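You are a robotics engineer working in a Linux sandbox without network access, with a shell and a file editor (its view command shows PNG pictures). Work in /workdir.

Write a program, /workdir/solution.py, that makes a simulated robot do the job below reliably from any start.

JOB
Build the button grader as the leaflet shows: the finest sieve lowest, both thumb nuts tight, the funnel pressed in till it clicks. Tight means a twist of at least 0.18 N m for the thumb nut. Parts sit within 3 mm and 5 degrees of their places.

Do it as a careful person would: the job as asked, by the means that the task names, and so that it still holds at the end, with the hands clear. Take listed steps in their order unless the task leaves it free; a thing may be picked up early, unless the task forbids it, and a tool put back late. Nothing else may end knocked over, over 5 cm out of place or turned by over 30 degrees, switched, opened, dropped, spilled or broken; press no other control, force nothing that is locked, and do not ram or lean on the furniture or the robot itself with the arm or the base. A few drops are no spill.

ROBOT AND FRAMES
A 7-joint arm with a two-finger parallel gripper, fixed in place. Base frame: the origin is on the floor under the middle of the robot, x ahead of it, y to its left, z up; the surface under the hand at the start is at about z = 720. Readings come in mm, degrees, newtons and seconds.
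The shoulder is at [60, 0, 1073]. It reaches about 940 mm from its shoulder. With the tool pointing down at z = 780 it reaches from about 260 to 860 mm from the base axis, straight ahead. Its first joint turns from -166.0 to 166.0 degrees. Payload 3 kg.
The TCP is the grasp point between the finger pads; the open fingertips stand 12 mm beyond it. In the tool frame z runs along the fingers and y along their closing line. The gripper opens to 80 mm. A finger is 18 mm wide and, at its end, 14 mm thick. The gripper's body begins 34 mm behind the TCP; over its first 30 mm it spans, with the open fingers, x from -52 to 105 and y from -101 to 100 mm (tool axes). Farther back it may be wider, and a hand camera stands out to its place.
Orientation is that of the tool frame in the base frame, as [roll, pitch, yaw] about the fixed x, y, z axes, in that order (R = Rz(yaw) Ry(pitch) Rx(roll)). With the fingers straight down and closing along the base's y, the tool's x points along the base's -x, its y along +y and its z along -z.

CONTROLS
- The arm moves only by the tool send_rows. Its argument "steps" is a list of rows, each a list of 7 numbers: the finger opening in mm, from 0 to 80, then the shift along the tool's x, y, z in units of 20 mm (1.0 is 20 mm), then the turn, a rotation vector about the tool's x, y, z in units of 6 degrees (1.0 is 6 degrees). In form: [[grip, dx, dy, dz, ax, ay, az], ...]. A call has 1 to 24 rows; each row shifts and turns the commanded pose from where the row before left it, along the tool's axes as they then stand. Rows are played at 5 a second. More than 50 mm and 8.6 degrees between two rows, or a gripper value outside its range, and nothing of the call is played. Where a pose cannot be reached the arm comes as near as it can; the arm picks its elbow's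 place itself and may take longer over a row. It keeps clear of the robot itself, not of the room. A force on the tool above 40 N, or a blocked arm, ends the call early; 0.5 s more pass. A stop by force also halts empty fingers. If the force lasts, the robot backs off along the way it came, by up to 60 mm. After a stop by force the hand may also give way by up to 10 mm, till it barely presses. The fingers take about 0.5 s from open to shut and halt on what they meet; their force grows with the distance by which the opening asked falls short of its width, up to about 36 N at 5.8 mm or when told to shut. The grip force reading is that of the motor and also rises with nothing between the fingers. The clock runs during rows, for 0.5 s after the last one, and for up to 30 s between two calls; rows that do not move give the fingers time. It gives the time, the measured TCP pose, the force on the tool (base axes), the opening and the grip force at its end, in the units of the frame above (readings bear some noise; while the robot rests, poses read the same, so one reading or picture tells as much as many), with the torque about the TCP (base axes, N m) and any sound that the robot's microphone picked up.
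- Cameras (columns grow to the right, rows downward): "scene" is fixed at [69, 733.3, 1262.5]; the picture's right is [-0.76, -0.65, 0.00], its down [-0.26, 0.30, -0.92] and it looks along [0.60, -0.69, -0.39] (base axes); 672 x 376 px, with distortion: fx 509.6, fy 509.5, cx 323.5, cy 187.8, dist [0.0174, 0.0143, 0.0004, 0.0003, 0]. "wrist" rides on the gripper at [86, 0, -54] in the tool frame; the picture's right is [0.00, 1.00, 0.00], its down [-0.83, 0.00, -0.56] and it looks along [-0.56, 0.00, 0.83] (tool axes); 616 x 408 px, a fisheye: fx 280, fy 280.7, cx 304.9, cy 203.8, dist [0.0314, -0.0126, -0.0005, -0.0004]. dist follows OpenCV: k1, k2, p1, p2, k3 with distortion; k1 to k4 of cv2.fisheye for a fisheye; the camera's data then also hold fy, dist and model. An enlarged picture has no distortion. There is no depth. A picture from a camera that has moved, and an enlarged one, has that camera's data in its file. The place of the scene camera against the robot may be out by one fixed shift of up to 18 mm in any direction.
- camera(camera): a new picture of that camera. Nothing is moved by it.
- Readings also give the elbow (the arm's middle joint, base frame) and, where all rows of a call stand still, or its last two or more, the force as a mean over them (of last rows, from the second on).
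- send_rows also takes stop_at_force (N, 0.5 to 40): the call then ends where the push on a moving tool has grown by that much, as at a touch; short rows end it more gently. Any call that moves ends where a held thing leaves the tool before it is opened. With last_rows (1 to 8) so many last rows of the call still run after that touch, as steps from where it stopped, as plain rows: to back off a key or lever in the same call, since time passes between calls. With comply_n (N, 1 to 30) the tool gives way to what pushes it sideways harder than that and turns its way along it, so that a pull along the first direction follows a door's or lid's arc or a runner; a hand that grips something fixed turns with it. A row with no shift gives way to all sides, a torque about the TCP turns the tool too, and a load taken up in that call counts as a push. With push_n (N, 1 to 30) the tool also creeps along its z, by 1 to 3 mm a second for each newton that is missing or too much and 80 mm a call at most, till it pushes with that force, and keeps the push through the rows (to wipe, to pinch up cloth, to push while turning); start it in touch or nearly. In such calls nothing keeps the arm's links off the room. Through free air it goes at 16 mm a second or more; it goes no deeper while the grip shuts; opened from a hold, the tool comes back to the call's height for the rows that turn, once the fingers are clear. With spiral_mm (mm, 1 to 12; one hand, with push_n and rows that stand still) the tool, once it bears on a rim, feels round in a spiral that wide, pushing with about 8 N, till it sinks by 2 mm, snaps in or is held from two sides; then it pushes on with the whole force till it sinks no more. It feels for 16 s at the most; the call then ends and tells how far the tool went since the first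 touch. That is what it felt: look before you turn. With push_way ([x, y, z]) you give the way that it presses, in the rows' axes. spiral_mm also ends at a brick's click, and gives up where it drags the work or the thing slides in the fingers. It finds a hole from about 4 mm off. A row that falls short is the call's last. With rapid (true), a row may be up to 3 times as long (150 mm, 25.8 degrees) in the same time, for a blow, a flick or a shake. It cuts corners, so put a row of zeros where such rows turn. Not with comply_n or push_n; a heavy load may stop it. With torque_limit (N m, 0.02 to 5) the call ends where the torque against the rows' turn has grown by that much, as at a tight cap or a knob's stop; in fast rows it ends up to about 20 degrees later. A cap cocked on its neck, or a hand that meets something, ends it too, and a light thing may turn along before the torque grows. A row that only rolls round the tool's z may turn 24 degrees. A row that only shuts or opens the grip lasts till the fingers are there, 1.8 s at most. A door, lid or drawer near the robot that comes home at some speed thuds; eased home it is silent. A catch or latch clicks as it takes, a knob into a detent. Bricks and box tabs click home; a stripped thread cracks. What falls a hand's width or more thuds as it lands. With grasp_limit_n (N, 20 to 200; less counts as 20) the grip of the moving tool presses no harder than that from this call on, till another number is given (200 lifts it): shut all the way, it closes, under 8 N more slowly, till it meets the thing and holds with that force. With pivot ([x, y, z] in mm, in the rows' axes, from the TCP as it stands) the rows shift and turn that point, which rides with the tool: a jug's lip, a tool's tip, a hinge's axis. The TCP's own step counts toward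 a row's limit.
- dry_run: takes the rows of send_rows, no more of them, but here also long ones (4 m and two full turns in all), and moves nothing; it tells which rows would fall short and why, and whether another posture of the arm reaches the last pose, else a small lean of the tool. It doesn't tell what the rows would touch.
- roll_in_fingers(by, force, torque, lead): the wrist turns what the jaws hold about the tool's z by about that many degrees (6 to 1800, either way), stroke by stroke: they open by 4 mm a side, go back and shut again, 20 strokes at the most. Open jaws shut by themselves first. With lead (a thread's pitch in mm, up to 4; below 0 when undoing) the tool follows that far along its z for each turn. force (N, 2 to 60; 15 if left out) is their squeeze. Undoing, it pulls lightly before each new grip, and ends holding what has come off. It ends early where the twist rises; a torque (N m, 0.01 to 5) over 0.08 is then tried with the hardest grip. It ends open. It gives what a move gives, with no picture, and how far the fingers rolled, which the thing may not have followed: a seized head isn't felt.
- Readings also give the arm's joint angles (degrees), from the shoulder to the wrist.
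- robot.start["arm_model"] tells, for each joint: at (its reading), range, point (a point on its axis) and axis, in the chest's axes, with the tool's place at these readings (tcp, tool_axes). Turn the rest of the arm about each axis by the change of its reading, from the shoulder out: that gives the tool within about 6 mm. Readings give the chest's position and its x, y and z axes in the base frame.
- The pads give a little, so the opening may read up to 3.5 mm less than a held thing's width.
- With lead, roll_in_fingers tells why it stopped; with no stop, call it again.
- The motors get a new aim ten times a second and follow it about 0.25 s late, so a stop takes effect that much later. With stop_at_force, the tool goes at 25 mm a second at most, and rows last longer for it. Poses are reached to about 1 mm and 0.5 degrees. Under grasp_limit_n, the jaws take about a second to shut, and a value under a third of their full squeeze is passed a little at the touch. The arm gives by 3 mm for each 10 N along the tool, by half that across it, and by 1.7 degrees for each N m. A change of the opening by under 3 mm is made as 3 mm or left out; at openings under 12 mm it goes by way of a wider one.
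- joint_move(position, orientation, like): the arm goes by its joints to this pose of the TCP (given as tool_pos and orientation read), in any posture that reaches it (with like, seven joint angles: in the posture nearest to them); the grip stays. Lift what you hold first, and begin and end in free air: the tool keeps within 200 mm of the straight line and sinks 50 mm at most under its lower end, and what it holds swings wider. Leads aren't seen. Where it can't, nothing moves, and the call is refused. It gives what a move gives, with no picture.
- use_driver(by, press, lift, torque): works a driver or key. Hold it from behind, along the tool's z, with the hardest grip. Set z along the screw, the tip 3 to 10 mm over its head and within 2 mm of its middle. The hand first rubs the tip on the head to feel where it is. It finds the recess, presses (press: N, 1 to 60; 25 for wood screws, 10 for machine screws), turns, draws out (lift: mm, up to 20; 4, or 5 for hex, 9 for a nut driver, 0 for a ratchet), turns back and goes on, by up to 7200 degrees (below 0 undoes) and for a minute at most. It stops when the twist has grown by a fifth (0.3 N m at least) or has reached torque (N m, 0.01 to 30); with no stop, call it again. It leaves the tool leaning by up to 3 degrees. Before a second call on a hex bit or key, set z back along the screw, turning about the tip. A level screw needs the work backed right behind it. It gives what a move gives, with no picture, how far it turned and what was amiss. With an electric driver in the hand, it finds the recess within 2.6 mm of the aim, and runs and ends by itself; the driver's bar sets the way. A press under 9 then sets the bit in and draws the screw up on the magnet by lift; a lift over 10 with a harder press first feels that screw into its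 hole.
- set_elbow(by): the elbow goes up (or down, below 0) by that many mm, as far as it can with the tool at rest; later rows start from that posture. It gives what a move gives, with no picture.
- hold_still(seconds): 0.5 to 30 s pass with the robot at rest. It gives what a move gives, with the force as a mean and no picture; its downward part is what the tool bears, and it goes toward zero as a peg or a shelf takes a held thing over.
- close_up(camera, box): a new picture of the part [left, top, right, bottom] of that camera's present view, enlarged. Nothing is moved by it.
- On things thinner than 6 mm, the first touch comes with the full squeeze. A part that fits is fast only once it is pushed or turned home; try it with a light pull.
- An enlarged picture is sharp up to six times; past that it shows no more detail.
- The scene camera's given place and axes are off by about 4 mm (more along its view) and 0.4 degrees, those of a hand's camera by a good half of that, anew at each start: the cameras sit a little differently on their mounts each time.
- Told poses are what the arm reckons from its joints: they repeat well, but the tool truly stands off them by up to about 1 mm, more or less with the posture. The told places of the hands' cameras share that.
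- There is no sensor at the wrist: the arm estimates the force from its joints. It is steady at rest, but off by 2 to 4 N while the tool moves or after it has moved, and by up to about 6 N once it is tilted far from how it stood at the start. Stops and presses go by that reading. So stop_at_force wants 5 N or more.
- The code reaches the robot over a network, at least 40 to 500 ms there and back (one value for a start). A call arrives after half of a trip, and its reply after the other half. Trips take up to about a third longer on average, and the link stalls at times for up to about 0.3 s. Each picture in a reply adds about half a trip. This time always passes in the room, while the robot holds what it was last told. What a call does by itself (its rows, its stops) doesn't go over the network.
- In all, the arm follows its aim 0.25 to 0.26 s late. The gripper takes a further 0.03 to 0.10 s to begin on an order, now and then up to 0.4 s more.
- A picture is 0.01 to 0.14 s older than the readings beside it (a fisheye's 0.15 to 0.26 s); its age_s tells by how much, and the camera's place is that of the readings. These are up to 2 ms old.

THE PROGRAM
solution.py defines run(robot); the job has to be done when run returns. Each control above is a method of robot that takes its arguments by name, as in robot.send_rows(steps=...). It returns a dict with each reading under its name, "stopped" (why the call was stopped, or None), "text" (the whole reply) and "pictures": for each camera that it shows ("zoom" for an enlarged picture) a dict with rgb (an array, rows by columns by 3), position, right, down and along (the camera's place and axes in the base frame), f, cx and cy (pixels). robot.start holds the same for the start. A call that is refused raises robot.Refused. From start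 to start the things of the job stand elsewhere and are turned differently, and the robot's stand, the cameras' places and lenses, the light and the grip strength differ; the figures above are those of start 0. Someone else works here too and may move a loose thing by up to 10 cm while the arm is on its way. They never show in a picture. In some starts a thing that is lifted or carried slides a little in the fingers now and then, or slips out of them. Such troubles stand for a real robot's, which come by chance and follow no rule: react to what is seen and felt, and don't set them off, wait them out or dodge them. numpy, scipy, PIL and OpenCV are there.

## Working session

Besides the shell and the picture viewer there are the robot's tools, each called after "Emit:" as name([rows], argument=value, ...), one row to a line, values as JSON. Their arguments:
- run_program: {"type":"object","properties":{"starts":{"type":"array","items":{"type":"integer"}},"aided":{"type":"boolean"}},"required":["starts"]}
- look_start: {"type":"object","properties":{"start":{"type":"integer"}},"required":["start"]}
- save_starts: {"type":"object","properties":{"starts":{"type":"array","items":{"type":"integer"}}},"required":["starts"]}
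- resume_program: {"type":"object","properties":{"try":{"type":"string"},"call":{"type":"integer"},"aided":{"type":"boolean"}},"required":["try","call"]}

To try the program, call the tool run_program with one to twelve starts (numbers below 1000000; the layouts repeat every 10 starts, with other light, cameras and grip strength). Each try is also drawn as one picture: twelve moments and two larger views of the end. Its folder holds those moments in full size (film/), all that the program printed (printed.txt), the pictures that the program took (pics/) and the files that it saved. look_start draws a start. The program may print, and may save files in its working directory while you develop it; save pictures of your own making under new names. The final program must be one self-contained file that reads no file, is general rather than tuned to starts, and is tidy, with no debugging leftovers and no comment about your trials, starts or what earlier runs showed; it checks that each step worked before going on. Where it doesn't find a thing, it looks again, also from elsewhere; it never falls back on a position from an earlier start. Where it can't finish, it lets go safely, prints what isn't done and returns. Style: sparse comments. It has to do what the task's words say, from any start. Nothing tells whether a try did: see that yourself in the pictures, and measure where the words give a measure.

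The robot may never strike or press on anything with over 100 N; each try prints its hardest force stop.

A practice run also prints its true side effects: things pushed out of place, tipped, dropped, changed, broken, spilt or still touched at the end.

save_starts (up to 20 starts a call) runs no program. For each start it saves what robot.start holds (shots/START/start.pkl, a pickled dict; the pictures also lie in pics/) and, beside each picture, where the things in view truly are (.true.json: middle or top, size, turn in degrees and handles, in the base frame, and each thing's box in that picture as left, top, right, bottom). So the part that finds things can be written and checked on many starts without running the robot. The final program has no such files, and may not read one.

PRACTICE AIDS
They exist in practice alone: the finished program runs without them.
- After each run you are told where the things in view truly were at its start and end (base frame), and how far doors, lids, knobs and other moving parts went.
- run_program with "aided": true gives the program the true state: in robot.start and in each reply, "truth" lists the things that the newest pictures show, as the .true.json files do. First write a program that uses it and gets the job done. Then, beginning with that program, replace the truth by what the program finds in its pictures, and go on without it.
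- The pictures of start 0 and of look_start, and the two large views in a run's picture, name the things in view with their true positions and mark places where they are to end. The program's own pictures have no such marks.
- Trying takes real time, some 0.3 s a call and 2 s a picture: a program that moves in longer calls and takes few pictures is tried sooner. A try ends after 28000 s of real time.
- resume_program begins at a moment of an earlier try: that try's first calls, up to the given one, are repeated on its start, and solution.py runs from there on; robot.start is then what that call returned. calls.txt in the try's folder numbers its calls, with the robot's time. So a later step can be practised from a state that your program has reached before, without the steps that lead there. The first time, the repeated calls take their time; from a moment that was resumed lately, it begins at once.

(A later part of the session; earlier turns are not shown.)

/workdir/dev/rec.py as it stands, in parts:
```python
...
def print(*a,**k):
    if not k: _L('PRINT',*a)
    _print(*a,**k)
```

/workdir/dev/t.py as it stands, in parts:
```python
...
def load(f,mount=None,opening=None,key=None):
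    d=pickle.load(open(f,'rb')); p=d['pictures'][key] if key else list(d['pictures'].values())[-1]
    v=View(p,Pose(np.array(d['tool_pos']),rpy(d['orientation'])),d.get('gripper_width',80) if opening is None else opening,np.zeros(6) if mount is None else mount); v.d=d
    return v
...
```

```bash
cd /workdir && cat src/e_plan.py src/f_job.py
```

```text
# ---------------------------------------------------------------- choosing grips

@dataclass
class Handling:
    opening: float          # of the fingers on their way in and out
    width: float            # that they read while they hold the part
    heights: tuple          # of the TCP over the part's underside, the surest first
    play: tuple             # how far the part may shift and turn in the fingers
    pitches: tuple          # of the tool about its closing line
    leans: tuple = (0,)     # of the tool across it; the part tips as the fingers shut
    walls: tuple = (0,)     # places of the TCP along the closing line
    offsets: tuple = (0,)   # and across it
    slides: tuple = (0,)    # of the part on the table as the fingers shut


HANDLING = {
    "ring": Handling(18, 5.5, (21, 31), (2.5, 1, 3, 3, 5, 0), range(-40, 41, 10), (0, 8, 16), (WALL_RADIUS, -WALL_RADIUS)),
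    "lid": Handling(50, 36, (27, 35), (2.5, 0.7, 3, 1, 5, 0), range(-30, 31, 10)),
    "bar": Handling(62, 53.1, (13.8,), (3, 0.7, 2, 1.5, 4, 1), range(-35, 36, 7), (0, -4, 4), (0,), range(-72, 73, 12), (0, -9, 9)),
    "nut": Handling(35, 25, (15, 10), (2, 0.5, 2, 0.5, 4, 0), (*range(-35, 36, 7), -70, 70, -90, 90, -131, 131)),
    "funnel": Handling(70, 57, (38,), (2.5, 0.7, 3, 1, 5, 0), (*range(-49, 50, 7), -138, 138)),
}
ENOUGH_ROOM, AMPLE_ROOM = 7.0, 18.0
MOST_LEAN = 52.0


@dataclass
class Grip:
    """The tool's pose in the part's frame as it takes hold, and once the fingers have squared the part."""
    taking: Pose
    holding: Pose
    opening: float
    cost: float
    seats: bool             # whether the part can be seated without another grip


@cache
def grips(kind):
    h, pad, options = HANDLING[kind], np.array([0, 0, 7.0]), []
    for z, pitch, lean, y, x, slide in product(h.heights, h.pitches, h.leans, h.walls, h.offsets, h.slides):
        pitched, opening = turn([0, pitch, 0]), h.opening + 2 * abs(slide)
        dip = max(0, 9 * np.sin(np.radians(abs(pitch))) + 5 * np.cos(np.radians(pitch)) - 5)
        holding = Pose(np.array([x, y, z + dip]), pointing_down(0)) @ Pose(pad - pitched @ pad, pitched)
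        rise = 0 if y else (opening / 2 + 9) * np.sin(np.radians(abs(lean)))
        taking = Pose(holding.p + [0, slide, rise], turn([-lean if y > 0 else lean, 0, 0]) @ holding.R)
        cost = 0.1 * abs(pitch) + 0.5 * abs(lean) + 0.04 * abs(x) + 0.15 * abs(slide) + 0.4 * (z - h.heights[0])
        seats = kind == "lid" or (pitch == 0 and abs(x) < 20 and z == h.heights[0])
        options.append(Grip(taking, holding, opening, cost, seats))
    return options


def underside(kind, holding):
    """Points of a held part's underside, in tool axes."""
    outline = flat(SHAPES[kind].rims()[0][::4])
    return holding.inverse().points(np.vstack([outline, 0.6 * outline[::2], np.zeros(3)]))


def stance(kind, holding):
    """The tool's pose over a spot when it sets a part down: level, or as near level as the hand can lean."""
    along = holding.R[:, 2]
    for lean in np.arange(MOST_LEAN - 6, 15, -2):
        tool = SHAPES[kind].resting(turn(unit(np.cross(UP, along)) * max(0, zenith(-along) - lean))) @ holding
        if (tool.points(HAND_BALLS[:, :3])[:, 2] - HAND_BALLS[:, 3]).min() > 4:
            break
    return tool


def rate(room, kind, places, tools, openings=None, step=4.0):
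    """Rates each tool pose, given in the part's frame, at each place and each turn that leaves the part alike.

    Returns the best turn's room to spare, and the part's yaw for it, by place and tool pose.
    """
    yaws = np.arange(0, 360, 180.0 if kind == "bar" else step)
    turned = np.array([place.R for place in places])[:, None] @ turn(yaws[:, None] * UP)
    p = np.array([place.p for place in places])[:, None, None] + np.einsum("ayij,tj->atyi", turned, [t.p for t in tools])
    R = turned[:, None] @ np.array([t.R for t in tools])[None, :, None]
    p, R, shape = p.reshape(-1, 3), R.reshape(-1, 3, 3), p.shape[:3]
    openings = np.broadcast_to(np.reshape(openings or HANDLING[kind].opening, (-1, 1)), shape).ravel()
    roll, lean, slope = polar(p, R)[:, 5], zenith(-R[..., 2]), abs(zenith(R[..., 1]) - 90)
    # Beyond the kit the room is little known, so a hand that must lean is best leant towards the robot.
    astray = np.sin(np.radians(lean)) - (R[..., 2] * unit(flat(p - SHOULDER))).sum(axis=-1)
    ease = AMPLE_ROOM - 0.25 * np.maximum(lean - 20, 0) - 3 * astray - np.maximum(slope - 17, 0)
    spare = np.minimum(room.clearance(p, R, openings), ease) - abs(roll - 20) / 150
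    spare = np.where((roll > ROLL_RANGE[0]) & (roll < ROLL_RANGE[1]) & (lean < MOST_LEAN), spare, -99).reshape(shape)
    return spare.max(axis=2), yaws[spare.argmax(axis=2)]


def best_turn(room, kind, place, tool, opening=None):
    spare, yaw = rate(room, kind, [place], [tool], opening, step=2.0)
    return spare[0, 0], place @ Pose(np.zeros(3), turn(UP * yaw[0, 0]))


def headroom(room, kind, place):
    """How far a part stays from tall things when it is lifted straight up."""
    return room.gaps(place.points(underside(kind, Pose(np.zeros(3)))) + UP * 70, 0).min()


def choose_grip(bench, name, room, to_seat):
    """The room to spare and the best grip for taking a part from where it lies."""
    kind = kind_of(name)
    options = [grip for grip in grips(kind) if grip.seats or not to_seat]
    spare = rate(room, kind, [bench.loose[name]], [grip.taking for grip in options],
                 [grip.opening for grip in options])[0][0]
    if to_seat:
        spare = np.minimum(spare, rate(bench.room({}), kind, [bench.seat(name)], [grip.holding for grip in options])[0][0])
    best = np.argmax(spare + 3 * np.minimum(spare - ENOUGH_ROOM, 0) - [grip.cost for grip in options])
    return min(spare[best], headroom(room, kind, bench.loose[name]) + 2), options[best]


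def choose_spot(bench, name, holding, shunned=()):
    """A free place on the table where the held part can be set down and later be taken squarely."""
    kind, now = kind_of(name), bench.room_now(without=name)
    now.blocks += [(pose, (0, 0), 30, 30) for pose in shunned]
    grid = np.stack(np.meshgrid(*map(np.arange, bench.hull.min_bound, bench.hull.max_bound, (24, 24))), -1).reshape(-1, 2)
    spots = [upright(xy, 0, yaw) for xy in grid[bench.hull.find_simplex(grid) >= 0]
             for yaw in (range(0, 180, 30) if kind == "bar" else (0,))]
    outline = underside(kind, Pose(np.zeros(3)))
    free = now.gaps(np.array([spot.points(outline) for spot in spots]), 0).min(axis=1).clip(0, 45)
    chosen = np.argsort(-free)[:250]
    spots, free = [spots[i] for i in chosen], free[chosen]
    square = min(grips(kind), key=lambda grip: grip.cost).taking
    spare = np.minimum(rate(now, kind, spots, [holding], step=30.0)[0], rate(bench.room_then(name), kind, spots, [square], step=30.0)[0])
    way = np.array([np.linalg.norm(spot.p - bench.arm.pose.p) for spot in spots])
    return spots[np.argmax(np.minimum(spare[:, 0], 2 * free - 6) + 0.2 * free - 0.01 * way)]


# ---------------------------------------------------------------- the job

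HOVER = 60.0
SNUG, TIGHT = 0.2, 0.3
APPROACH = {"ring": 20, "lid": 20, "bar": 40, "nut": 19, "funnel": 25}
OVER_NUT = Pose(UP * 16.5, pointing_down(0))


class Job:
    def __init__(self, robot):
        self.arm = Arm(robot)
        self.bench = Bench(self.arm)
        self.held = self.holding = self.last_taken = None
        self.nut_heights, self.tight = dict.fromkeys(NUTS, THREAD_LENGTH), set()

    def sight(self, name, expected, spread, pivot=(0, 0, 0)):
        """Measures a part near where it is expected; None where it isn't there."""
        kind, views = kind_of(name), [self.arm.look()]
        views += self.arm.zoom(views[0], expected.points(UP * SHAPES[kind].height), 2 * SHAPES[kind].radius + 35)
        least = 0.45 if kind == "bar" else 0.3
        score, pose = fit(views, kind, expected, spread, pivot)
        if score < least + 0.25:
            wider = fit(views, kind, expected, 3 * np.array(spread), pivot)
            if wider[0] > max(score, least) + 0.1:
                return wider[1]
        return pose if score > least else None

    def holds(self):
        return self.held is not None and self.arm.width > 1.5

    def take(self, name, to_seat):
        arm, bench, kind = self.arm, self.bench, kind_of(name)
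        for attempt in range(3):
            room, planned = bench.room_now(without=name), bench.loose[name]
            grip = choose_grip(bench, name, room, to_seat)[1]
            spare, place = best_turn(room, kind, planned, grip.taking, grip.opening)
            if spare < -2:
                raise Failed("there is no room for the hand")
            closing = (place @ grip.holding).R[:, 1]
            back = unit(UP - closing[2] * closing)
            arm.grip(grip.opening)
            bench.travel((place @ grip.taking).shifted(back * HOVER), careful=spare < 12)
            place = self.sight(name, place, (3, 3, 0, 0, 0, 2 * (kind == "bar")))
            if place is None:
                raise Failed("it is not where it was")
            bench.loose[name] = place
            if np.linalg.norm(place.p - planned.p) < max(4, spare - 4):
                break
        tool, self.last_taken = place @ grip.taking, name
        arm.move(tool.shifted(back * HOVER), tolerance=1.0, pace=10)
        if arm.feel(tool) > 3.5:
            raise Failed("the hand met something on its way down")
        arm.grip(0)
        if abs(arm.width - HANDLING[kind].width) > 3:
            arm.grip(grip.opening)
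            raise Failed("the fingers missed it")
        self.held, self.holding = name, grip.holding
        del bench.loose[name]
        arm.rise(HOVER)
        if headroom(room, kind, place) < 5:
            arm.move(arm.pose.shifted(15 * unit(flat(place.p - bench.base.p))), pace=8)

    def measure_hold(self):
        """Finds how the part really sits in the fingers; False where it can't be made out."""
        if not self.holds():
            raise Failed("it slipped out of the fingers")
        play = HANDLING[kind_of(self.held)].play
        pose = self.sight(self.held, self.arm.pose @ self.holding.inverse(), play, self.holding.points(UP * 6))
        if pose is not None:
            self.holding = pose.inverse() @ self.arm.pose
        return pose is not None

    def carry_over(self, place, height, room, exact):
        """Brings the held part level and centred over a place; returns the tool's pose for setting it down."""
        arm, kind = self.arm, kind_of(self.held)
        for attempt in range(2):
            spare, turned = best_turn(room, kind, place, stance(kind, self.holding))
            planned = turned @ stance(kind, self.holding)
            self.bench.travel(planned.shifted(UP * (height + 15)), underside(kind, self.holding), spare < 12)
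            if not self.measure_hold() and exact:
                raise Failed("it can't be made out in the fingers")
            tool = turned @ stance(kind, self.holding)
            if room.clearance(tool.p[None], tool.R[None], HANDLING[kind].opening)[0] > min(spare - 4, 3):
                break
        else:
            if exact:
                raise Failed("it has slid too far in the fingers")
        arm.move(tool.shifted(UP * height), tolerance=0.6)
        return tool

    def let_go(self):
        self.arm.grip(HANDLING[kind_of(self.held)].opening)
        self.held = None
        self.arm.rise(HOVER)

    def set_aside(self):
        name, shunned = self.held, []
        while True:
            spot = choose_spot(self.bench, name, stance(kind_of(name), self.holding), shunned)
            shunned.append(spot)
            tool = self.carry_over(spot, 25, self.bench.room_now(), exact=False)
            if self.arm.feel(tool, beyond=4) < 3.5 or len(shunned) == 3:
                break
            self.arm.rise(HOVER)
        lying = self.arm.pose @ self.holding.inverse()
        self.bench.loose[name] = upright(lying.p, 0, lying.yaw)
        self.let_go()

    def lower_onto_seat(self):
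        arm, bench, height = self.arm, self.bench, APPROACH[kind_of(self.held)]
        seat = bench.seat(self.held).shifted(UP * self.nut_heights.get(self.held, 0))
        for attempt in range(3):
            tool = self.carry_over(seat, height, bench.room(bench.loose), exact=True)
            if arm.feel(tool, beyond=4, slack=2.5) > 2.5:
                arm.call("send_rows", steps=[[0] * 7] * 4, push_n=8, spiral_mm=3)
                arm.feel(tool, beyond=4, slack=2.5)
            if arm.pose.p[2] - tool.p[2] < 2.5:
                return
            arm.rise(height)
        raise Failed("it does not go onto its seat")

    def press_home(self, clicks):
        for force in (14, 18, 22, 26, 30, 30):
            if self.arm.clicks == clicks:
                self.arm.call("send_rows", steps=[[0] * 7] * 8, push_n=force)
        if self.arm.clicks == clicks:
            raise Failed("it does not click")

    def turn_nut(self, name, by, torque):
        """Turns a nut down its rod; True where it takes that torque."""
        arm = self.arm
        if self.held is None:
            place = self.bench.seat(name).p + UP * self.nut_heights[name] + OVER_NUT.p
            arm.move(Pose(place, pointing_down(arm.pose.yaw)), tolerance=1.0, pace=15)
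        stopped = arm.call("roll_in_fingers", by=by, force=20, torque=torque, lead=THREAD_LEAD)
        arm.opening, self.held = arm.width, None
        self.nut_heights[name] = max(self.nut_heights[name] - THREAD_LEAD * arm.state.get("fingers rolled", 0) / 360, 0)
        return "torque" in (stopped or "")

    def run_down(self, name):
        """Screws a nut down to the bar and no farther: one nut alone would tip it."""
        for half in range(2):
            if self.turn_nut(name, 180 * THREAD_LENGTH / THREAD_LEAD, SNUG):
                break
        self.arm.rise(HOVER)

    def tighten(self):
        """Turns the nuts by turns until both take the torque, and the one done first still does."""
        arm, bench, streak = self.arm, self.bench, 0
        for name in NUTS[::-1] * 14:
            place = best_turn(bench.room({}), "nut", bench.seat(name), OVER_NUT)[1]
            arm.grip(HANDLING["nut"].opening + 5)
            bench.travel((place @ OVER_NUT).shifted(UP * 45))
            # Near their limit the fingers may slip on a tight nut, which then still takes the lesser torque.
            firm = self.turn_nut(name, 200, SNUG) and (
                name in self.tight or self.turn_nut(name, 90, TIGHT) or self.turn_nut(name, 200, SNUG))
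            self.tight, streak = (self.tight | {name}, streak + 1) if firm else (self.tight - {name}, 0)
            arm.rise(45)
            if streak == 3:
                return
        raise Failed("the nuts do not get tight")

    def install(self, name):
        bench = self.bench
        if name in bench.seated:
            return
        if name not in bench.loose:
            raise Failed("it is nowhere to be seen")
        self.bring_in(name)
        self.take(name, to_seat=True)
        clicks = self.arm.clicks
        self.lower_onto_seat()
        if name == "funnel":
            self.press_home(clicks)
            bench.seated[name] = bench.seat(name)
            self.let_go()
            return
        if name in NUTS:
            self.run_down(name)
        else:
            self.let_go()
        pose = self.sight(name, bench.seat(name), (1.5, 1.5, 2.5, 2.5, 2.5, 1 * (name == "clamp bar")))
        if pose is None or not bench.on_seat(name, pose):
            raise Failed("it does not sit as it should")
        bench.seated[name] = bench.seat(name)

    def bring_in(self, current):
        """Moves parts that can't be taken squarely where they lie, before the growing stack shuts them in."""
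        bench = self.bench
        for name in [name for name in ORDER if name in bench.loose]:
            then = bench.room_then(name)
            square = choose_grip(bench, name, then, True)[0]
            if square >= ENOUGH_ROOM:
                continue
            now, later = (choose_grip(bench, name, room, False)[0] for room in (bench.room_now(without=name), then))
            if now > square + 1 if name == current else now > max(later + 2, ENOUGH_ROOM):
                self.take(name, to_seat=False)
                self.set_aside()

    def clear_hand(self):
        if self.arm.pose.p[2] < TABLE + ROD_TOP + HOVER:
            self.arm.rise(HOVER)
        if self.holds():
            self.set_aside()
        self.held = None

    def pick_up_fallen(self, views):
        """Stands one part that has fallen badly on a free spot; False where there is none."""
        bench = self.bench
        doubtful = [name for name in ORDER if name not in bench.seated and (name == self.last_taken or name not in bench.loose)]
        for name in sorted(doubtful, key=lambda name: name != self.last_taken):
            pose = bench.locate(name, views)
            if pose is None:
                continue
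            if name == bench.next_part() and name != "funnel" and bench.on_seat(name, pose):
                bench.seated[name] = bench.seat(name)
            elif pose.tilt < max(3, 100 / SHAPES[kind_of(name)].radius) and pose.p[2] < TABLE + 2.5:
                bench.loose[name] = upright(pose.p, 0, pose.yaw)
            else:
                bench.loose[name] = pose
                self.take(name, to_seat=False)
                self.set_aside()
                return True
        return False

    def recover(self):
        """Empties the hand and finds out anew where everything is."""
        bench = self.bench
        self.clear_hand()
        if not bench.seated and not (bench.base and bench.measure_base(bench.base)):
            bench.find_base()
        for attempt in range(4):
            if bench.hull is None or not self.pick_up_fallen(bench.search()):
                return

    def persist(self, title, step):
        for attempt in range(8):
            try:
                if attempt:
                    self.recover()
                return step()
            except Failed as trouble:
                print(f"{title}: {trouble}")
        raise Failed(f"giving up at: {title}")

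    def build(self):
        self.persist("survey", self.bench.survey)
        for name in ORDER:
            self.persist(name, partial(self.install, name))
            if name == NUTS[-1]:
                self.persist("tightening", self.tighten)


def run(robot):
    job = Job(robot)
    try:
        job.build()
    except Failed as trouble:
        print(trouble)
        with suppress(Failed):
            job.clear_hand()
    left = [f"fit the {name}" for name in ORDER if name not in job.bench.seated]
    left += [f"tighten the {name}" for name in NUTS if name not in job.tight]
    print("Not done: " + ", ".join(left) if left else "The grader is built.")
```

```bash
cd /workdir && cat dev/rec.py dev/x_drop3.py dev/mk.py dev/res.py; ls runs/027_start66 | head -20; wc -l runs/027_start6*/log.txt
```

```text
import pickle as _pk, os as _os
_n=[0]
_init=View.__init__
def _rec(self, picture, tool, opening, mount):
    _init(self, picture, tool, opening, mount)
    self.tag=_n[0]
    _pk.dump(dict(pictures={'w':picture}, tool_pos=tool.p.tolist(), orientation=Rotation.from_matrix(tool.R).as_euler('xyz',degrees=True).tolist(), gripper_width=opening, mount=mount.copy()), open(f'v{_n[0]:03d}.pkl','wb'))
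    _n[0]+=1
View.__init__=_rec
np.set_printoptions(precision=1,suppress=True,linewidth=170)
import time as _t
_log=open('log.txt','w')
def _L(*a):
    print(*a,file=_log,flush=True)
_calls=[0]
_call=Arm.call
def _c(self,control,**k):
    try: return _call(self,control,**k)
    finally:
        s=self.state; kk={a:b for a,b in k.items() if a!='steps'}
        extra=[l for l in s['text'].split('\n') if not l.startswith(('clock','tool_pos','orientation','ft_force','wrist_torque','gripper','joint','elbow','chest','stops so','mean force','truth'))]
        if control!='hold_still': _L('   ',s['clock'],control,len(k.get('steps',[])),kk if control!='joint_move' else '',s['tool_pos'],s['orientation'],'F',s['ft_force'],'w',s['gripper_width'],s['gripper_force'],[e[:150] for e in extra] or '')
Arm.call=_c
_fit=fit
def fit(views,kind,pose,spread,pivot=(0,0,0)):
    t=_t.process_time(); s,p=_fit(views,kind,pose,spread,pivot); d=pose.inverse()@p
    _L(f'  fit {kind} v{views[0].tag} score {s:.2f} at',p.p,f'tilt {p.tilt:.1f} change',d.p,rotvec(d.R),f'{_t.process_time()-t:.1f}s')
    T=[t for t in _truth[0] if (kind in t['name'] or kind=='ring' and t['name'] in RINGS)]
    if T:
        c=p.points(UP*SHAPES[kind].height/2); t=min(T,key=lambda t:np.linalg.norm(t['centre']-c)); _L('      truth',t['name'],t['centre'],'tilt',t['tilt'],'yaw',t['yaw'],'err',c-t['centre'])
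    if not _os.path.exists(f'fit{views[0].tag:03d}.pkl'): _pk.dump(([v.tag for v in views],kind,(pose.p,pose.R),spread,pivot,s,(p.p,p.R)),open(f'fit{views[0].tag:03d}.pkl','wb'))
    return s,p
def _trace(cls,name,show=lambda r:''):
    f=getattr(cls,name)
    def g(self,*a,**k):
        _L(name,*[x for x in a if isinstance(x,(str,bool))],{a:b for a,b in k.items() if isinstance(b,(str,bool))} or '')
        r=f(self,*a,**k)
        if show(r): _L(' ->',name,show(r))
        return r
    setattr(cls,name,g)
for _m in ('take','set_aside','lower_onto_seat','press_home','run_down','tighten','recover','pick_up_fallen'): _trace(Job,_m)
_trace(Bench,'search'); _trace(Arm,'feel',lambda r:f'{r:.1f}')
_loc=Bench.locate
_nl=[0]
def _locate(self,name,views):
    P=lambda p:(p.p,p.R)
    _pk.dump(dict(name=name,views=[v.tag for v in views],base=P(self.base),loose={a:P(p) for a,p in self.loose.items()},seated={a:P(p) for a,p in self.seated.items()},hull=self.hull.points,cloud=None if self.cloud is None else self.cloud.data.astype(np.float32),clock=self.arm.state['clock'],mount=self.arm.mount,opening=self.arm.opening,first=[v.tag for v in self.first_views]),open(f'snap_loc{_nl[0]}.pkl','wb'))
    _L('locate',_nl[0],name,'found on table' if name in self.loose else 'MISSING'); _nl[0]+=1; t=_t.process_time()
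    r=_loc(self,name,views); _L('LOCATED',name,r and (r.points(UP*SHAPES[kind_of(name)].height/2).round(1).tolist(),round(r.tilt)),f'{_t.process_time()-t:.0f}s'); return r
Bench.locate=_locate
_ex=Bench.examine
def _examine(self,name,place,views):
    global fit
    f,fit=fit,_fit
    try: r=_ex(self,name,place,views)
    finally: fit=f
    _L('  examine',place,'v',views[0].tag,f'{r[0]:.2f}',r[1] and (r[1].points(UP*SHAPES[kind_of(name)].height/2),round(r[1].tilt)),'truth',[(t['centre'],t['tilt']) for t in _truth[0] if t['name'] in name]); return r
Bench.examine=_examine
_bt=best_turn
def best_turn(room,kind,place,tool,opening=None):
    s,p=_bt(room,kind,place,tool,opening); t=p@tool
    _L(f'  best_turn spare {s:.0f} place',p.p,'grip',tool.p,f'tilt {180-tool.tilt:.0f} world {180-t.tilt:.0f} roll {polar(t.p,t.R)[5]:.0f}'); return s,p
_inst=Job.install
def _snap(self,name):
    b=self.bench; P=lambda p:(p.p,p.R)
    _pk.dump(dict(clock=self.arm.state['clock'],mount=self.arm.mount,opening=self.arm.opening,base=P(b.base),loose={n:P(p) for n,p in b.loose.items()},seated={n:P(p) for n,p in b.seated.items()},hull=b.hull.points,cloud=None if b.cloud is None else b.cloud.data.astype(np.float32)),open(f'snap_{name.split()[0]}.pkl','wb'))
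    return _inst(self,name)
Job.install=_snap

_truth=[[]]
_look=Arm.look
class _Spy:
    def __init__(s,r): s._r=r
    def __getattr__(s,n):
        f=getattr(s._r,n)
        if n!='camera': return f
        def g(**k):
            r=f(**k); _truth[0]=r.get('truth',[]); _pk.dump(_truth[0],open(f't{_n[0]:03d}.pkl','wb')); return r
        return g
_run=run
def run(robot): _run(_Spy(robot))
_print=print
def print(*a,**k):
    if not k: _L('PRINT',*a)
    _print(*a,**k)
PLAN=['funnel',NUTS[0],'funnel',NUTS[0],'blue sieve',NUTS[0]]
def run(robot):
    job=Job(_Spy(robot)); arm,bench=job.arm,job.bench
    rng=np.random.default_rng(int(robot.start['pictures']['wrist']['rgb'].astype(int).sum()))
    bench.survey()
    for name in PLAN:
        kind=kind_of(name)
        if kind=='ring': name=str(rng.choice(['blue sieve','sieve lid','clamp bar','yellow sieve'])); kind=kind_of(name)
        try:
            job.persist('take',lambda:job.take(name,False) if name in bench.loose else None)
            if job.held is None: print(name,'not loose'); continue
            if kind in ('nut','funnel'):
                spot=choose_spot(bench,name,job.holding); pl=best_turn(bench.room_now(),kind,spot,job.holding)[1]
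                a=azimuth(spot.p-SHOULDER); goal=Pose(spot.p+UP*float(rng.uniform(60,110)),pointing_down(a+180+rng.uniform(-40,40),0)@turn([0,-float(rng.uniform(50,65)),0]))
                if (goal.R[:,2]@heading(a))<0: goal=Pose(goal.p,goal.R@turn([0,115,0]))
                bench.travel(Pose(goal.p+UP*120,pointing_down(a+180))); arm.move(goal.shifted(UP*120),tolerance=8); arm.move(goal,tolerance=8)
            else:
                other=bench.loose[str(rng.choice([n for n in RINGS if n in bench.loose and np.linalg.norm(bench.loose[n].p-bench.base.p)>140]))]
                spot=upright(other.p+heading(azimuth(other.p-bench.base.p)+rng.choice([-90,90]))*(60 if kind!='bar' else 75),0,0)
                pl=best_turn(bench.room({}),kind,spot,job.holding)[1]; bench.travel((pl@job.holding).shifted(UP*50))
            _L('DROP',name); arm.grip(70 if kind!='ring' else 25); job.held=None; arm.rise(60)
            def check():
                if not check.n: check.n=1; raise Failed('dropped')
                if len(bench.loose)<11: raise Failed('missing')
            check.n=0
            for attempt in range(3):
                try:
                    job.recover()
                    if len(bench.loose)==11: break
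                    print(name,'missing after recovery')
                except Failed as e: print(name,e)
            else: return
            bench.look_from(*polar(bench.loose[name].p,pointing_down(0))[:2],1000)
            print(name,'->',bench.loose[name].p.round(),[(t['centre'],t['tilt']) for t in _truth[0] if t['name'] in name])
        except Failed as e:
            print('FAIL',name,e); job.held=None; arm.grip(60); arm.rise(100)
"""mk.py [extra.py]: writes solution.py from src (+ a throw-away tail)"""
import sys, glob
src=''.join(open(f).read() for f in sorted(glob.glob('/workdir/src/[a-z]_*.py')))
for f in sys.argv[1:]: src+='\n\n'+open(f).read()
compile(src,'solution.py','exec')
open('/workdir/solution.py','w').write(src)
"""res.py RUN SNAP tail.py: solution = src + rec + restore(snap) + tail"""
import sys,subprocess,base64,zlib
run,snap,tail=sys.argv[1:4]
b=base64.b64encode(zlib.compress(open(f'/workdir/runs/{run}/snap_{snap}.pkl','rb').read())).decode()
open('/tmp/restore.py','w').write(f'''
import base64,zlib
def restore(robot):
    d=_pk.loads(zlib.decompress(base64.b64decode("{b}")))
    job=Job(_Spy(robot)); b=job.bench
    job.arm.mount+=d['mount']; job.arm.opening=d['opening']; b.base=Pose(*d['base'])
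    b.loose={{n:Pose(*p) for n,p in d['loose'].items()}}; b.seated={{n:Pose(*p) for n,p in d['seated'].items()}}
    b.hull=Delaunay(d['hull']); b.cloud=None if d['cloud'] is None else cKDTree(d['cloud'])
    return job
def TR(job,names=('lid','bar','nut'),lo=860):
    T=[t for t in job.arm.robot.camera(camera='wrist')['truth'] if any(n in t['name'] for n in names) and t['centre'][2]>lo]
    return ' | '.join(f"{{t['name'].split()[-1]}} {{[int(c) for c in t['centre']]}} t{{t['tilt']}} y{{t['yaw']:.0f}} {{[int(c) for c in t['foot_top_z']]}}" for t in T)
''')
subprocess.run(['python','/workdir/dev/mk.py','/workdir/dev/rec.py','/tmp/restore.py',tail],check=True)
calls.txt
film
film.png
fit000.pkl
fit014.pkl
fit016.pkl
fit052.pkl
fit054.pkl
fit130.pkl
fit132.pkl
fit156.pkl
fit158.pkl
fit172.pkl
fit196.pkl
fit220.pkl
fit244.pkl
log.txt
pics
printed.txt
snap_loc0.pkl
   602 runs/027_start66/log.txt
   307 runs/027_start67/log.txt
   243 runs/027_start68/log.txt
  1152 total
```

```bash
cd /workdir && grep -n -B14 -A3 "met something\|fell short" runs/027_start68/log.txt | cut -c1-260 | head -120
```

```text
216- -> feel -0.5
217-    801.5 send_rows 2 {} [380.7, 411.0, 755.1] [170.4, -14.3, -152.6] F [0.1, 0.7, 1.0] w 56.6 42.1 
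218-    803.2 send_rows 4 {} [380.1, 410.6, 814.5] [170.4, -14.3, -152.6] F [1.0, 0.9, -1.2] w 56.6 42.5 
219-set_aside 
220-  best_turn spare 12 place [374.9 405.7 720. ] grip [ 0.3 -0.  42.8] tilt 42 world 42 roll 20
221-    807.8 send_rows 4 {} [380.6, 410.3, 863.5] [170.4, -14.3, -152.6] F [1.0, 1.9, -1.6] w 56.6 42.0 
222-    811.7 send_rows 15 {} [374.8, 406.3, 862.9] [-179.8, 41.9, -147.8] F [1.2, 0.2, -1.1] w 56.6 42.2 
223-    813.3 joint_move 0  [374.7, 406.2, 862.6] [-179.9, 41.9, -147.8] F [1.6, 0.7, -2.0] w 56.6 41.8 
224-feel 
225-    815.6 send_rows 8 {'stop_at_force': 7} [374.9, 406.1, 832.6] [-179.8, 41.9, -147.8] F [0.4, 0.2, -1.1] w 56.6 41.8 ['out of reach, approached as far as the arm can: row 5 (row 5: joint 6 at its end (1 is at the shoulder); short by 7.0 mm and 0.0 degree
226-    816.6 send_rows 4 {'stop_at_force': 7} [375.0, 406.0, 830.0] [-179.8, 41.9, -147.9] F [0.9, 0.0, -0.4] w 56.6 42.1 ['out of reach, approached as far as the arm can: row 1 (row 1: joint 6 at its end (1 is at the shoulder); short by 4.0 mm and 0.0 degree
227-    817.7 send_rows 4 {'stop_at_force': 7} [374.9, 406.5, 827.0] [-179.6, 41.4, -148.1] F [1.2, 0.1, -0.3] w 56.6 42.0 ['out of reach, approached as far as the arm can: row 1 (row 1: joint 6 at its end (1 is at the shoulder); short by 4.0 mm and 0.0 degree
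228-    818.7 send_rows 4 {'stop_at_force': 7} [374.6, 406.4, 824.1] [-179.6, 41.4, -148.1] F [1.4, 0.4, 0.4] w 56.6 41.9 ['out of reach, approached as far as the arm can: row 1 (row 1: joint 6 at its end (1 is at the shoulder); short by 4.0 mm and 0.0 degrees
229- -> feel 21.3
230:PRINT funnel the hand met something on its way down
231-recover 
232-    820.4 send_rows 4 {} [373.8, 406.5, 884.2] [-179.5, 41.4, -148.2] F [2.2, 0.2, -1.9] w 56.6 41.7 
233-set_aside 
234-  best_turn spare 12 place [374.9 405.7 720. ] grip [ 0.3 -0.  42.8] tilt 42 world 42 roll 20
235-    824.5 send_rows 4 {} [375.8, 405.4, 843.4] [-179.8, 41.9, -147.9] F [0.7, 0.1, 0.7] w 56.6 41.7 
236-    826.1 joint_move 0  [375.9, 405.1, 843.8] [-179.8, 41.9, -147.9] F [1.7, -0.4, -1.6] w 56.6 41.9 
237-feel 
238-    827.6 send_rows 6 {'stop_at_force': 7} [375.0, 406.1, 829.0] [-179.8, 41.9, -147.9] F [2.3, -0.9, 0.3] w 56.6 42.1 ['out of reach, approached as far as the arm can: row 3 (row 3: joint 6 at its end (1 is at the shoulder); short by 4.0 mm and 0.0 degree
239-    828.7 send_rows 4 {'stop_at_force': 7} [374.8, 406.2, 826.6] [-179.6, 41.4, -148.2] F [1.4, -0.5, 0.1] w 56.6 42.0 ['out of reach, approached as far as the arm can: row 1 (row 1: joint 6 at its end (1 is at the shoulder); short by 4.0 mm and 0.0 degree
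240-    829.8 send_rows 3 {'stop_at_force': 7} [374.9, 406.1, 824.3] [-179.6, 41.4, -148.2] F [1.3, -0.6, 0.4] w 56.6 41.9 ['out of reach, approached as far as the arm can: row 1 (row 1: joint 6 at its end (1 is at the shoulder); short by 6.0 mm and 0.0 degree
241-    830.8 send_rows 3 {'stop_at_force': 7} [374.8, 406.8, 822.4] [-178.9, 41.6, -147.8] F [1.7, -1.0, -0.7] w 56.6 41.7 ['out of reach, approached as far as the arm can: row 1 (row 1: joint 6 at its end (1 is at the shoulder); short by 5.0 mm and 0.0 degre
242- -> feel 19.6
243:PRINT funnel the hand met something on its way down
```

```bash
cd /workdir && sed -n 225p runs/027_start68/log.txt; grep -n -B7 -A1 "met something" runs/027_start66/log.txt | cut -c1-330 | head -40; echo; grep -n -B8 -A1 "fell short" runs/027_start67/log.txt | cut -c1-420 | head -30
```

```text
    815.6 send_rows 8 {'stop_at_force': 7} [374.9, 406.1, 832.6] [-179.8, 41.9, -147.8] F [0.4, 0.2, -1.1] w 56.6 41.8 ['out of reach, approached as far as the arm can: row 5 (row 5: joint 6 at its end (1 is at the shoulder); short by 7.0 mm and 0.0 degrees)']
479-    1639.6 send_rows 1 {} [638.0, 125.3, 799.9] [-179.7, -41.6, 0.7] F [3.0, -0.4, 1.0] w 69.9 0.1 ['out of reach, approached as far as the arm can: row 1 (row 1: joint 6 at its end (1 is at the shoulder); short by 5.0 mm and 1.0 degrees)']
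480-feel 
481-    1640.4 send_rows 8 {'stop_at_force': 7} [638.0, 124.7, 796.2] [-179.7, -41.6, 0.7] F [2.7, 0.2, 2.5] w 69.9 0.1 ['out of reach, approached as far as the arm can: row 1 (row 1: joint 6 at its end (1 is at the shoulder); short by 4.0 mm and 0.0 degrees)']
482-    1641.2 send_rows 8 {'stop_at_force': 7} [638.1, 126.0, 792.1] [179.8, -41.3, 1.1] F [1.6, -0.7, 2.7] w 69.9 0.1 ['out of reach, approached as far as the arm can: row 1 (row 1: joint 6 at its end (1 is at the shoulder); short by 4.0 mm and 0.0 degrees)']
483-    1642.0 send_rows 7 {'stop_at_force': 7} [639.1, 126.0, 788.4] [179.8, -41.3, 1.0] F [2.0, -0.1, 1.6] w 69.9 0.0 ['out of reach, approached as far as the arm can: row 1 (row 1: joint 6 at its end (1 is at the shoulder); short by 5.0 mm and 0.0 degrees)']
484-    1642.9 send_rows 7 {'stop_at_force': 7} [639.2, 126.2, 785.6] [179.8, -41.3, 1.0] F [2.3, -0.4, 1.5] w 69.9 0.1 ['out of reach, approached as far as the arm can: row 1 (row 1: joint 6 at its end (1 is at the shoulder); short by 4.0 mm and 0.0 degrees)']
485- -> feel 48.3
486:PRINT funnel the hand met something on its way down
487-recover 
--
536-      truth funnel [641.0, 124.0, 741.0] tilt 180 yaw -175.0 err [1.3 1.1 0.6]
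537-feel 
538-    1847.7 send_rows 8 {'stop_at_force': 7} [638.2, 125.5, 793.2] [-179.8, -41.6, -0.3] F [2.4, 0.6, 0.9] w 69.9 0.0 ['out of reach, approached as far as the arm can: row 1 (row 1: joint 6 at its end (1 is at the shoulder); short by 3.0 mm and 0.0 degrees)']
539-    1848.6 send_rows 7 {'stop_at_force': 7} [637.9, 125.6, 789.3] [-179.8, -41.5, -0.4] F [1.2, 0.5, 2.8] w 69.9 0.0 ['out of reach, approached as far as the arm can: row 1 (row 1: joint 6 at its end (1 is at the shoulder); short by 4.0 mm and 0.0 degrees)']
540-    1849.4 send_rows 7 {'stop_at_force': 7} [638.3, 125.3, 785.9] [-179.8, -41.5, -0.4] F [2.6, -0.2, 1.9] w 69.9 0.1 ['out of reach, approached as far as the arm can: row 1 (row 1: joint 6 at its end (1 is at the shoulder); short by 4.0 mm and 0.0 degrees)']
541-    1850.2 send_rows 7 {'stop_at_force': 7} [638.4, 125.7, 781.1] [179.5, -41.5, -0.4] F [1.8, -0.1, 1.6] w 69.9 0.0 ['out of reach, approached as far as the arm can: row 1 (row 1: joint 6 at its end (1 is at the shoulder); short by 3.0 mm and 0.0 degrees)']
542- -> feel 43.8
543:PRINT funnel the hand met something on its way down
544-recover 
--
595-      truth funnel [641.0, 124.0, 741.0] tilt 180 yaw -175.0 err [1.4 0.9 0.6]
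596-feel 
597-    2052.7 send_rows 8 {'stop_at_force': 7} [638.2, 125.7, 788.6] [-179.8, -41.9, -0.5] F [2.9, -0.1, 2.1] w 69.9 0.1 ['out of reach, approached as far as the arm can: row 2 (row 2: joint 6 at its end (1 is at the shoulder); short by 3.0 mm and 0.0 degrees)']
598-    2053.7 send_rows 7 {'stop_at_force': 7} [638.4, 125.7, 779.7] [179.5, -41.4, -0.5] F [2.4, 0.5, 2.6] w 69.9 0.0 ['out of reach, approached as far as the arm can: row 2 (row 2: joint 6 at its end (1 is at the shoulder); short by 3.0 mm and 0.0 degrees)']
599-    2054.5 send_rows 6 {'stop_at_force': 7} [638.5, 125.7, 776.1] [179.5, -41.4, -0.5] F [1.4, -0.4, 2.1] w 69.9 0.1 ['out of reach, approached as far as the arm can: row 1 (row 1: joint 6 at its end (1 is at the shoulder); short by 4.0 mm and 0.0 degrees)']
600-    2055.4 send_rows 5 {'stop_at_force': 7} [639.5, 125.9, 773.3] [179.4, -40.9, -0.5] F [1.9, -0.8, 1.8] w 69.9 0.1 ['out of reach, approached as far as the arm can: row 1 (row 1: joint 6 at its end (1 is at the shoulder); short by 5.0 mm and 0.0 degrees)']
601- -> feel 36.0
602:PRINT funnel the hand met something on its way down

287-    834.5 send_rows 2 {} [774.8, 103.2, 754.2] [179.1, 39.9, 168.3] F [-0.8, 3.7, 0.0] w 69.6 0.1 
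288-    835.9 send_rows 4 {} [773.9, 103.4, 814.0] [179.2, 39.9, 168.4] F [-1.2, 1.6, -1.0] w 69.6 0.0 
289-search 
290-    837.6 send_rows 10 {} [743.5, 97.8, 872.9] [-178.3, 30.1, 174.0] F [-1.4, 0.9, 0.1] w 69.6 0.1 ['out of reach, approached as far as the arm can: row 4 (row 4: joint 5, 6 at its end (1 is at the shoulder); short by 33.0 mm and 6.0 degrees)']
291-    838.4 send_rows 8 {} [740.6, 97.4, 876.2] [-178.3, 30.1, 174.4] F [-2.1, 0.8, -0.7] w 69.6 0.1 ['out of reach, approached as far as the arm can: row 1 (row 1: joint 5, 6 at its end (1 is at the shoulder); short by 7.0 mm and 1.0 degrees)']
292-    839.2 send_rows 8 {} [737.7, 97.4, 879.0] [-178.1, 29.4, 174.6] F [-1.8, 1.1, -0.8] w 69.6 0.1 ['out of reach, approached as far as the arm can: row 1 (row 1: joint 5, 6 at its end (1 is at the shoulder); short by 7.0 mm and 1.0 degrees)']
293-    840.0 send_rows 8 {} [734.7, 96.4, 882.2] [-178.1, 29.5, 175.1] F [-1.6, 1.6, -0.4] w 69.6 0.1 ['out of reach, approached as far as the arm can: row 1 (row 1: joint 5, 6 at its end (1 is at the shoulder); short by 7.0 mm and 1.0 degrees)']
294-    840.8 send_rows 8 {} [731.5, 96.4, 884.8] [-178.3, 29.0, 175.5] F [-1.8, 1.8, -0.7] w 69.6 0.1 ['out of reach, approached as far as the arm can: row 1 (row 1: joint 5, 6 at its end (1 is at the shoulder); short by 7.0 mm and 1.0 degrees)']
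295:PRINT funnel the arm fell short
296-recover 
297-    841.9 send_rows 4 {} [730.1, 95.3, 898.8] [-178.6, 29.7, 175.3] F [-1.3, 2.3, -0.4] w 69.6 0.0 ['out of reach, approached as far as the arm can: row 2 (row 2: joint 5, 6 at its end (1 is at the shoulder); short by 16.0 mm and 1.0 degrees)']
298-    842.6 send_rows 3 {} [728.9, 95.1, 905.8] [-178.6, 29.8, 175.3] F [0.1, 1.0, -1.3] w 69.6 0.1 ['out of reach, approached as far as the arm can: row 1 (row 1: joint 5, 6 at its end (1 is at the shoulder); short by 9.0 mm and 1.0 degrees)']
299-    843.5 send_rows 3 {} [728.8, 95.4, 912.2] [-178.9, 30.5, 175.2] F [0.0, 1.9, -1.7] w 69.6 0.1 ['out of reach, approached as far as the arm can: row 1 (row 1: joint 5, 6 at its end (1 is at the shoulder); short by 7.0 mm and 1.0 degrees)']
300-    844.2 send_rows 2 {} [727.6, 94.9, 919.3] [-178.8, 30.6, 175.7] F [-0.4, 1.0, -0.9] w 69.6 0.1 ['out of reach, approached as far as the arm can: row 1 (row 1: joint 5, 6 at its end (1 is at the shoulder); short by 10.0 mm and 1.0 degrees)']
301:PRINT funnel the arm fell short
302-recover 
303-    845.2 send_rows 4 {} [725.9, 94.8, 932.6] [-179.1, 31.3, 175.6] F [-1.0, 2.0, -0.7] w 69.6 0.1 ['out of reach, approached as far as the arm can: row 2 (row 2: joint 5, 6 at its end (1 is at the shoulder); short by 16.0 mm and 1.0 degrees)']
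304-    846.0 send_rows 3 {} [725.1, 94.2, 939.6] [-178.8, 31.7, 175.7] F [-1.8, 2.1, -0.2] w 69.6 0.0 ['out of reach, approached as far as the arm can: row 1 (row 1: joint 5, 6 at its end (1 is at the shoulder); short by 9.0 mm and 1.0 degrees)']
305-    846.8 send_rows 3 {} [724.1, 94.2, 946.0] [-179.3, 32.0, 175.4] F [-2.2, 2.2, 0.0] w 69.6 0.1 ['out of reach, approached as far as the arm can: row 1 (row 1: joint 5, 6 at its end (1 is at the shoulder); short by 8.0 mm and 1.0 degrees)']
306-    847.6 send_rows 2 {} [723.8, 93.6, 952.7] [-179.3, 31.9, 175.5] F [-0.1, 1.3, -0.1] w 69.6 0.1 ['out of reach, approached as far as the arm can: row 1 (row 1: joint 5, 6 at its end (1 is at the shoulder); short by 10.0 mm and 1.0 degrees)']
307:PRINT funnel the arm fell short
```

```bash
cd /workdir && python - <<'E'
import pickle,glob
f=sorted(glob.glob('shots/*/start.pkl'))[0]
d=pickle.load(open(f,'rb'))
import pprint
pprint.pprint(d['arm_model'])
print([k for k in d])
E
ls dev; cat dev/t17.py
```

```text
{'at': [-14.25, -23.82, -18.56, 131.59, -7.63, 71.34, -28.61],
 'axis': [[0.0, 0.0, 1.0],
          [0.2462, 0.9692, 0.0],
          [-0.3914, 0.0994, 0.9148],
          [0.5155, 0.8472, 0.1285],
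          [0.8299, -0.4564, -0.3209],
          [0.4826, 0.8758, 0.0027],
          [0.0005, 0.0029, -1.0]],
 'point': [[60.0, 0.0, 0.0],
           [60.0, 0.0, 0.0],
           [-63.7, 31.4, 289.1],
           [-0.8, -11.6, 320.7],
           [335.5, -209.3, 274.9],
           [335.5, -209.3, 274.9],
           [412.6, -251.5, 167.8]],
 'range': [[-164.0, 164.0],
           [-99.0, 99.0],
           [-164.0, 164.0],
           [6.0, 174.0],
           [-164.0, 164.0],
           [-33.0, 179.0],
           [-209.0, 119.0]],
 'slides': [False, False, False, False, False, False, False],
 'tcp': [412.7, -251.2, 67.8],
 'tool_axes': [[-1.0, 0.0043, -0.0005],
               [0.0043, 1.0, 0.0029],
               [0.0005, 0.0029, -1.0]]}
['stopped', 'text', 'clock', 'tool_pos', 'orientation', 'ft_force', 'wrist_torque', 'gripper_width', 'gripper_force', 'joint angles', 'elbow', 'chest position', 'chest axes', 'pictures', 'arm_model']
b0.pkl
b1.pkl
b2.pkl
b3.pkl
b4.pkl
b5.pkl
b6.pkl
b9.pkl
ba.py
ba2.py
body0.py
cal0.pkl
cal1.pkl
cal2.pkl
cal3.pkl
cal4.pkl
cal5.pkl
cal6.pkl
cal9.pkl
cam0.py
crop.py
errs.py
errs2.py
fit0.py
kin.py
lib0.py
loc.py
mk.py
mont.py
rec.py
res.py
showfit.py
sol.py
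t.py
t1.py
t10.py
t11.py
t12.py
t13.py
t14.py
t15.py
t16.py
t17.py
t2.py
t3.py
t4.py
t5.py
t6.py
t7.py
t8.py
t9.py
tr.py
x0.npy
x_drop.py
x_drop2.py
x_drop3.py
x_nut.py
x_survey.py
x_t.py
import sys,time; sys.path.insert(0,'/workdir/dev')
from t14 import *
for a in A:
    d=case(a); b=d['bench']; t=d['t']; name=d['name']; kind=kind_of(name); sh=SHAPES[kind]
    b.first_views=first(d['run']); b.first_places={n:Pose(*p) for n,p in pickle.load(open(f"/workdir/runs/{d['run']}/snap_catch.pkl",'rb'))['loose'].items()}
    P=b.novelties(d['V'],sh.radius); c=np.array(t['centre'])
    print(a,name,np.linalg.norm(flat(P-c),axis=1)[:6])
    class FA: pose=Pose(c+UP*100)
    b.arm=FA
    for tilt in ([t['tilt']]+[180]*(kind=='nut')):
      for az in (0,90,180,270)[:1 if tilt==180 else 4]:
        R=turn(UP*az)@turn([0,tilt,0]); r=sh.resting(R); b.loose[name]=Pose(upright(c).p+r.p,R); room=b.room_now(without=name)
        s,g=choose_grip(b,name,room,False); s2,pl=best_turn(room,kind,b.loose[name],g.taking,g.opening); tool=pl@g.taking
        st=stance(kind,g.holding); spot=choose_spot(b,name,st); s3,pl3=best_turn(room,kind,spot,st)
        print(f'    tilt {tilt} az {az} spare {s2:.0f} rel {180-g.holding.tilt:.0f} world {180-tool.tilt:.0f} z {tool.p[2]-TABLE:.0f} polar',polar(tool.p,tool.R)[3:],f'| down lean {180-st.tilt:.0f} residual {(st@g.holding.inverse()).tilt:.0f} spare {s3:.0f}')
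```

```bash
cd /workdir && tail -32 runs/027_start67/calls.txt | cut -c1-250; sed -n 262,289p runs/027_start67/log.txt | cut -c1-300; cat dev/kin.py; grep -h "at its end\|out of reach" runs/02[3-6]_*/log.txt | wc -l
```

```text
357 803.8 s hold_still
358 803.9 s camera
359 804.0 s close_up
360 805.3 s send_rows
361 808.3 s send_rows
362 810.0 s send_rows
363 811.4 s send_rows
364 815.0 s send_rows
365 820.4 s send_rows
366 825.5 s send_rows
367 826.5 s set_elbow
368 828.7 s send_rows
369 829.8 s hold_still
370 829.9 s camera
371 830.1 s close_up
372 831.4 s send_rows
373 833.4 s send_rows
374 834.5 s send_rows
375 835.9 s send_rows
376 837.6 s send_rows
377 838.4 s send_rows
378 839.2 s send_rows
379 840.0 s send_rows
380 840.8 s send_rows
381 841.9 s send_rows
382 842.6 s send_rows
383 843.5 s send_rows
384 844.2 s send_rows
385 845.2 s send_rows
386 846.0 s send_rows
387 846.8 s send_rows
388 847.6 s send_rows
 -> feel -0.4
  fit funnel v98 score 0.58 at [698.6  85.7 763.1] tilt 179.8 change [-0.8 -1.4  0. ] [0. 0. 0.] 0.3s
      truth funnel [697.0, 87.0, 741.0] tilt 180 yaw -172.0 err [ 1.6 -1.2  0.6]
    805.3 send_rows 1 {} [694.1, 84.6, 797.1] [-179.5, -41.8, 15.2] F [-0.4, 2.1, 1.1] w 70.1 0.0 
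feel 
    808.3 send_rows 8 {'stop_at_force': 7} [693.9, 84.3, 737.3] [-179.6, -42.4, 15.3] F [0.3, 3.3, 1.4] w 70.1 0.1 
 -> feel -0.0
    810.0 send_rows 2 {} [694.4, 84.8, 737.5] [-179.6, -42.4, 15.3] F [0.5, 3.4, 0.1] w 56.6 35.9 
    811.4 send_rows 4 {} [693.8, 84.8, 797.3] [-179.5, -42.4, 15.3] F [-0.8, 2.2, -0.5] w 56.6 35.4 
set_aside 
  best_turn spare 7 place [749.9 107.7 720. ] grip [-26.2   0.   35.7] tilt 40 world 40 roll 18
    815.0 send_rows 4 {} [694.0, 85.2, 835.4] [-179.5, -42.4, 15.3] F [-2.0, 3.3, -1.8] w 56.6 35.4 
    820.4 send_rows 24 {} [735.9, 93.5, 836.0] [-140.3, 1.4, -89.1] F [-1.6, 2.5, -0.2] w 56.6 36.2 
    825.5 send_rows 23 {} [775.8, 103.0, 835.8] [179.5, 40.0, 169.7] F [-0.9, 1.2, -0.6] w 56.6 36.0 
    825.5 joint_move 0  [775.8, 103.0, 835.8] [179.5, 40.0, 169.7] F [-0.9, 1.2, -0.6] w 56.6 36.0 
    826.5 set_elbow 0 {'by': 100} [775.9, 103.1, 836.2] [179.6, 40.0, 169.8] F [-0.7, 1.4, -0.8] w 56.6 35.5 ['out of reach, approached as far as the arm can: row 1']
feel 
    828.7 send_rows 6 {'stop_at_force': 7} [775.2, 103.4, 795.8] [-179.6, 40.2, 170.4] F [-0.5, 3.5, 1.6] w 56.6 35.9 
 -> feel 0.1
  fit funnel v100 score 0.63 at [750.1 107.1 794.7] tilt 97.1 change [0.1 0.7 0.8] [0.6 0.7 0. ] 0.4s
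      truth funnel [770.0, 105.0, 793.0] tilt 97 yaw -55.0 err [ 1.1 -1.4 -1. ]
    831.4 send_rows 1 {} [775.4, 103.4, 780.4] [179.5, 40.0, 168.4] F [-1.0, 2.2, -1.4] w 56.6 35.6 
feel 
    833.4 send_rows 4 {'stop_at_force': 7} [774.8, 103.2, 754.2] [179.1, 39.9, 168.3] F [-0.9, 3.6, 0.4] w 56.6 35.9 ["stopped in row 4: the force on the tool changed by as much as was asked; the commanded pose now lies on the row's line, as far along as the tool got"]
 -> feel -1.2
    834.5 send_rows 2 {} [774.8, 103.2, 754.2] [179.1, 39.9, 168.3] F [-0.8, 3.7, 0.0] w 69.6 0.1 
    835.9 send_rows 4 {} [773.9, 103.4, 814.0] [179.2, 39.9, 168.4] F [-1.2, 1.6, -1.0] w 69.6 0.0 
search 
import numpy as np, pickle
from scipy.spatial.transform import Rotation as Rot
def poe(am, chest, q):
    R=np.eye(3); t=np.zeros(3); pts=[]
    for a0,p,ax,qq in zip(am['at'],am['point'],am['axis'],q):
        p=np.array(p); ax=np.array(ax)/np.linalg.norm(ax)
        pts.append((R@p+t+chest, R@ax))
        Rj=Rot.from_rotvec(ax*np.radians(qq-a0)).as_matrix()
        t=R@(p-Rj@p)+t; R=R@Rj
    return R@np.array(am['tcp'])+t+chest, R@np.array(am['tool_axes']).T, pts
if __name__=='__main__':
    np.set_printoptions(precision=2,suppress=True)
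    for s in (0,3,8):
        d=pickle.load(open(f'shots/{s}/start.pkl','rb'))
        p,R,pts=poe(d['arm_model'],np.array(d['chest position']),np.zeros(7))
        print(p,R.tolist().__repr__()[:0]); print(R)
        for a in pts: print(a)
12
```

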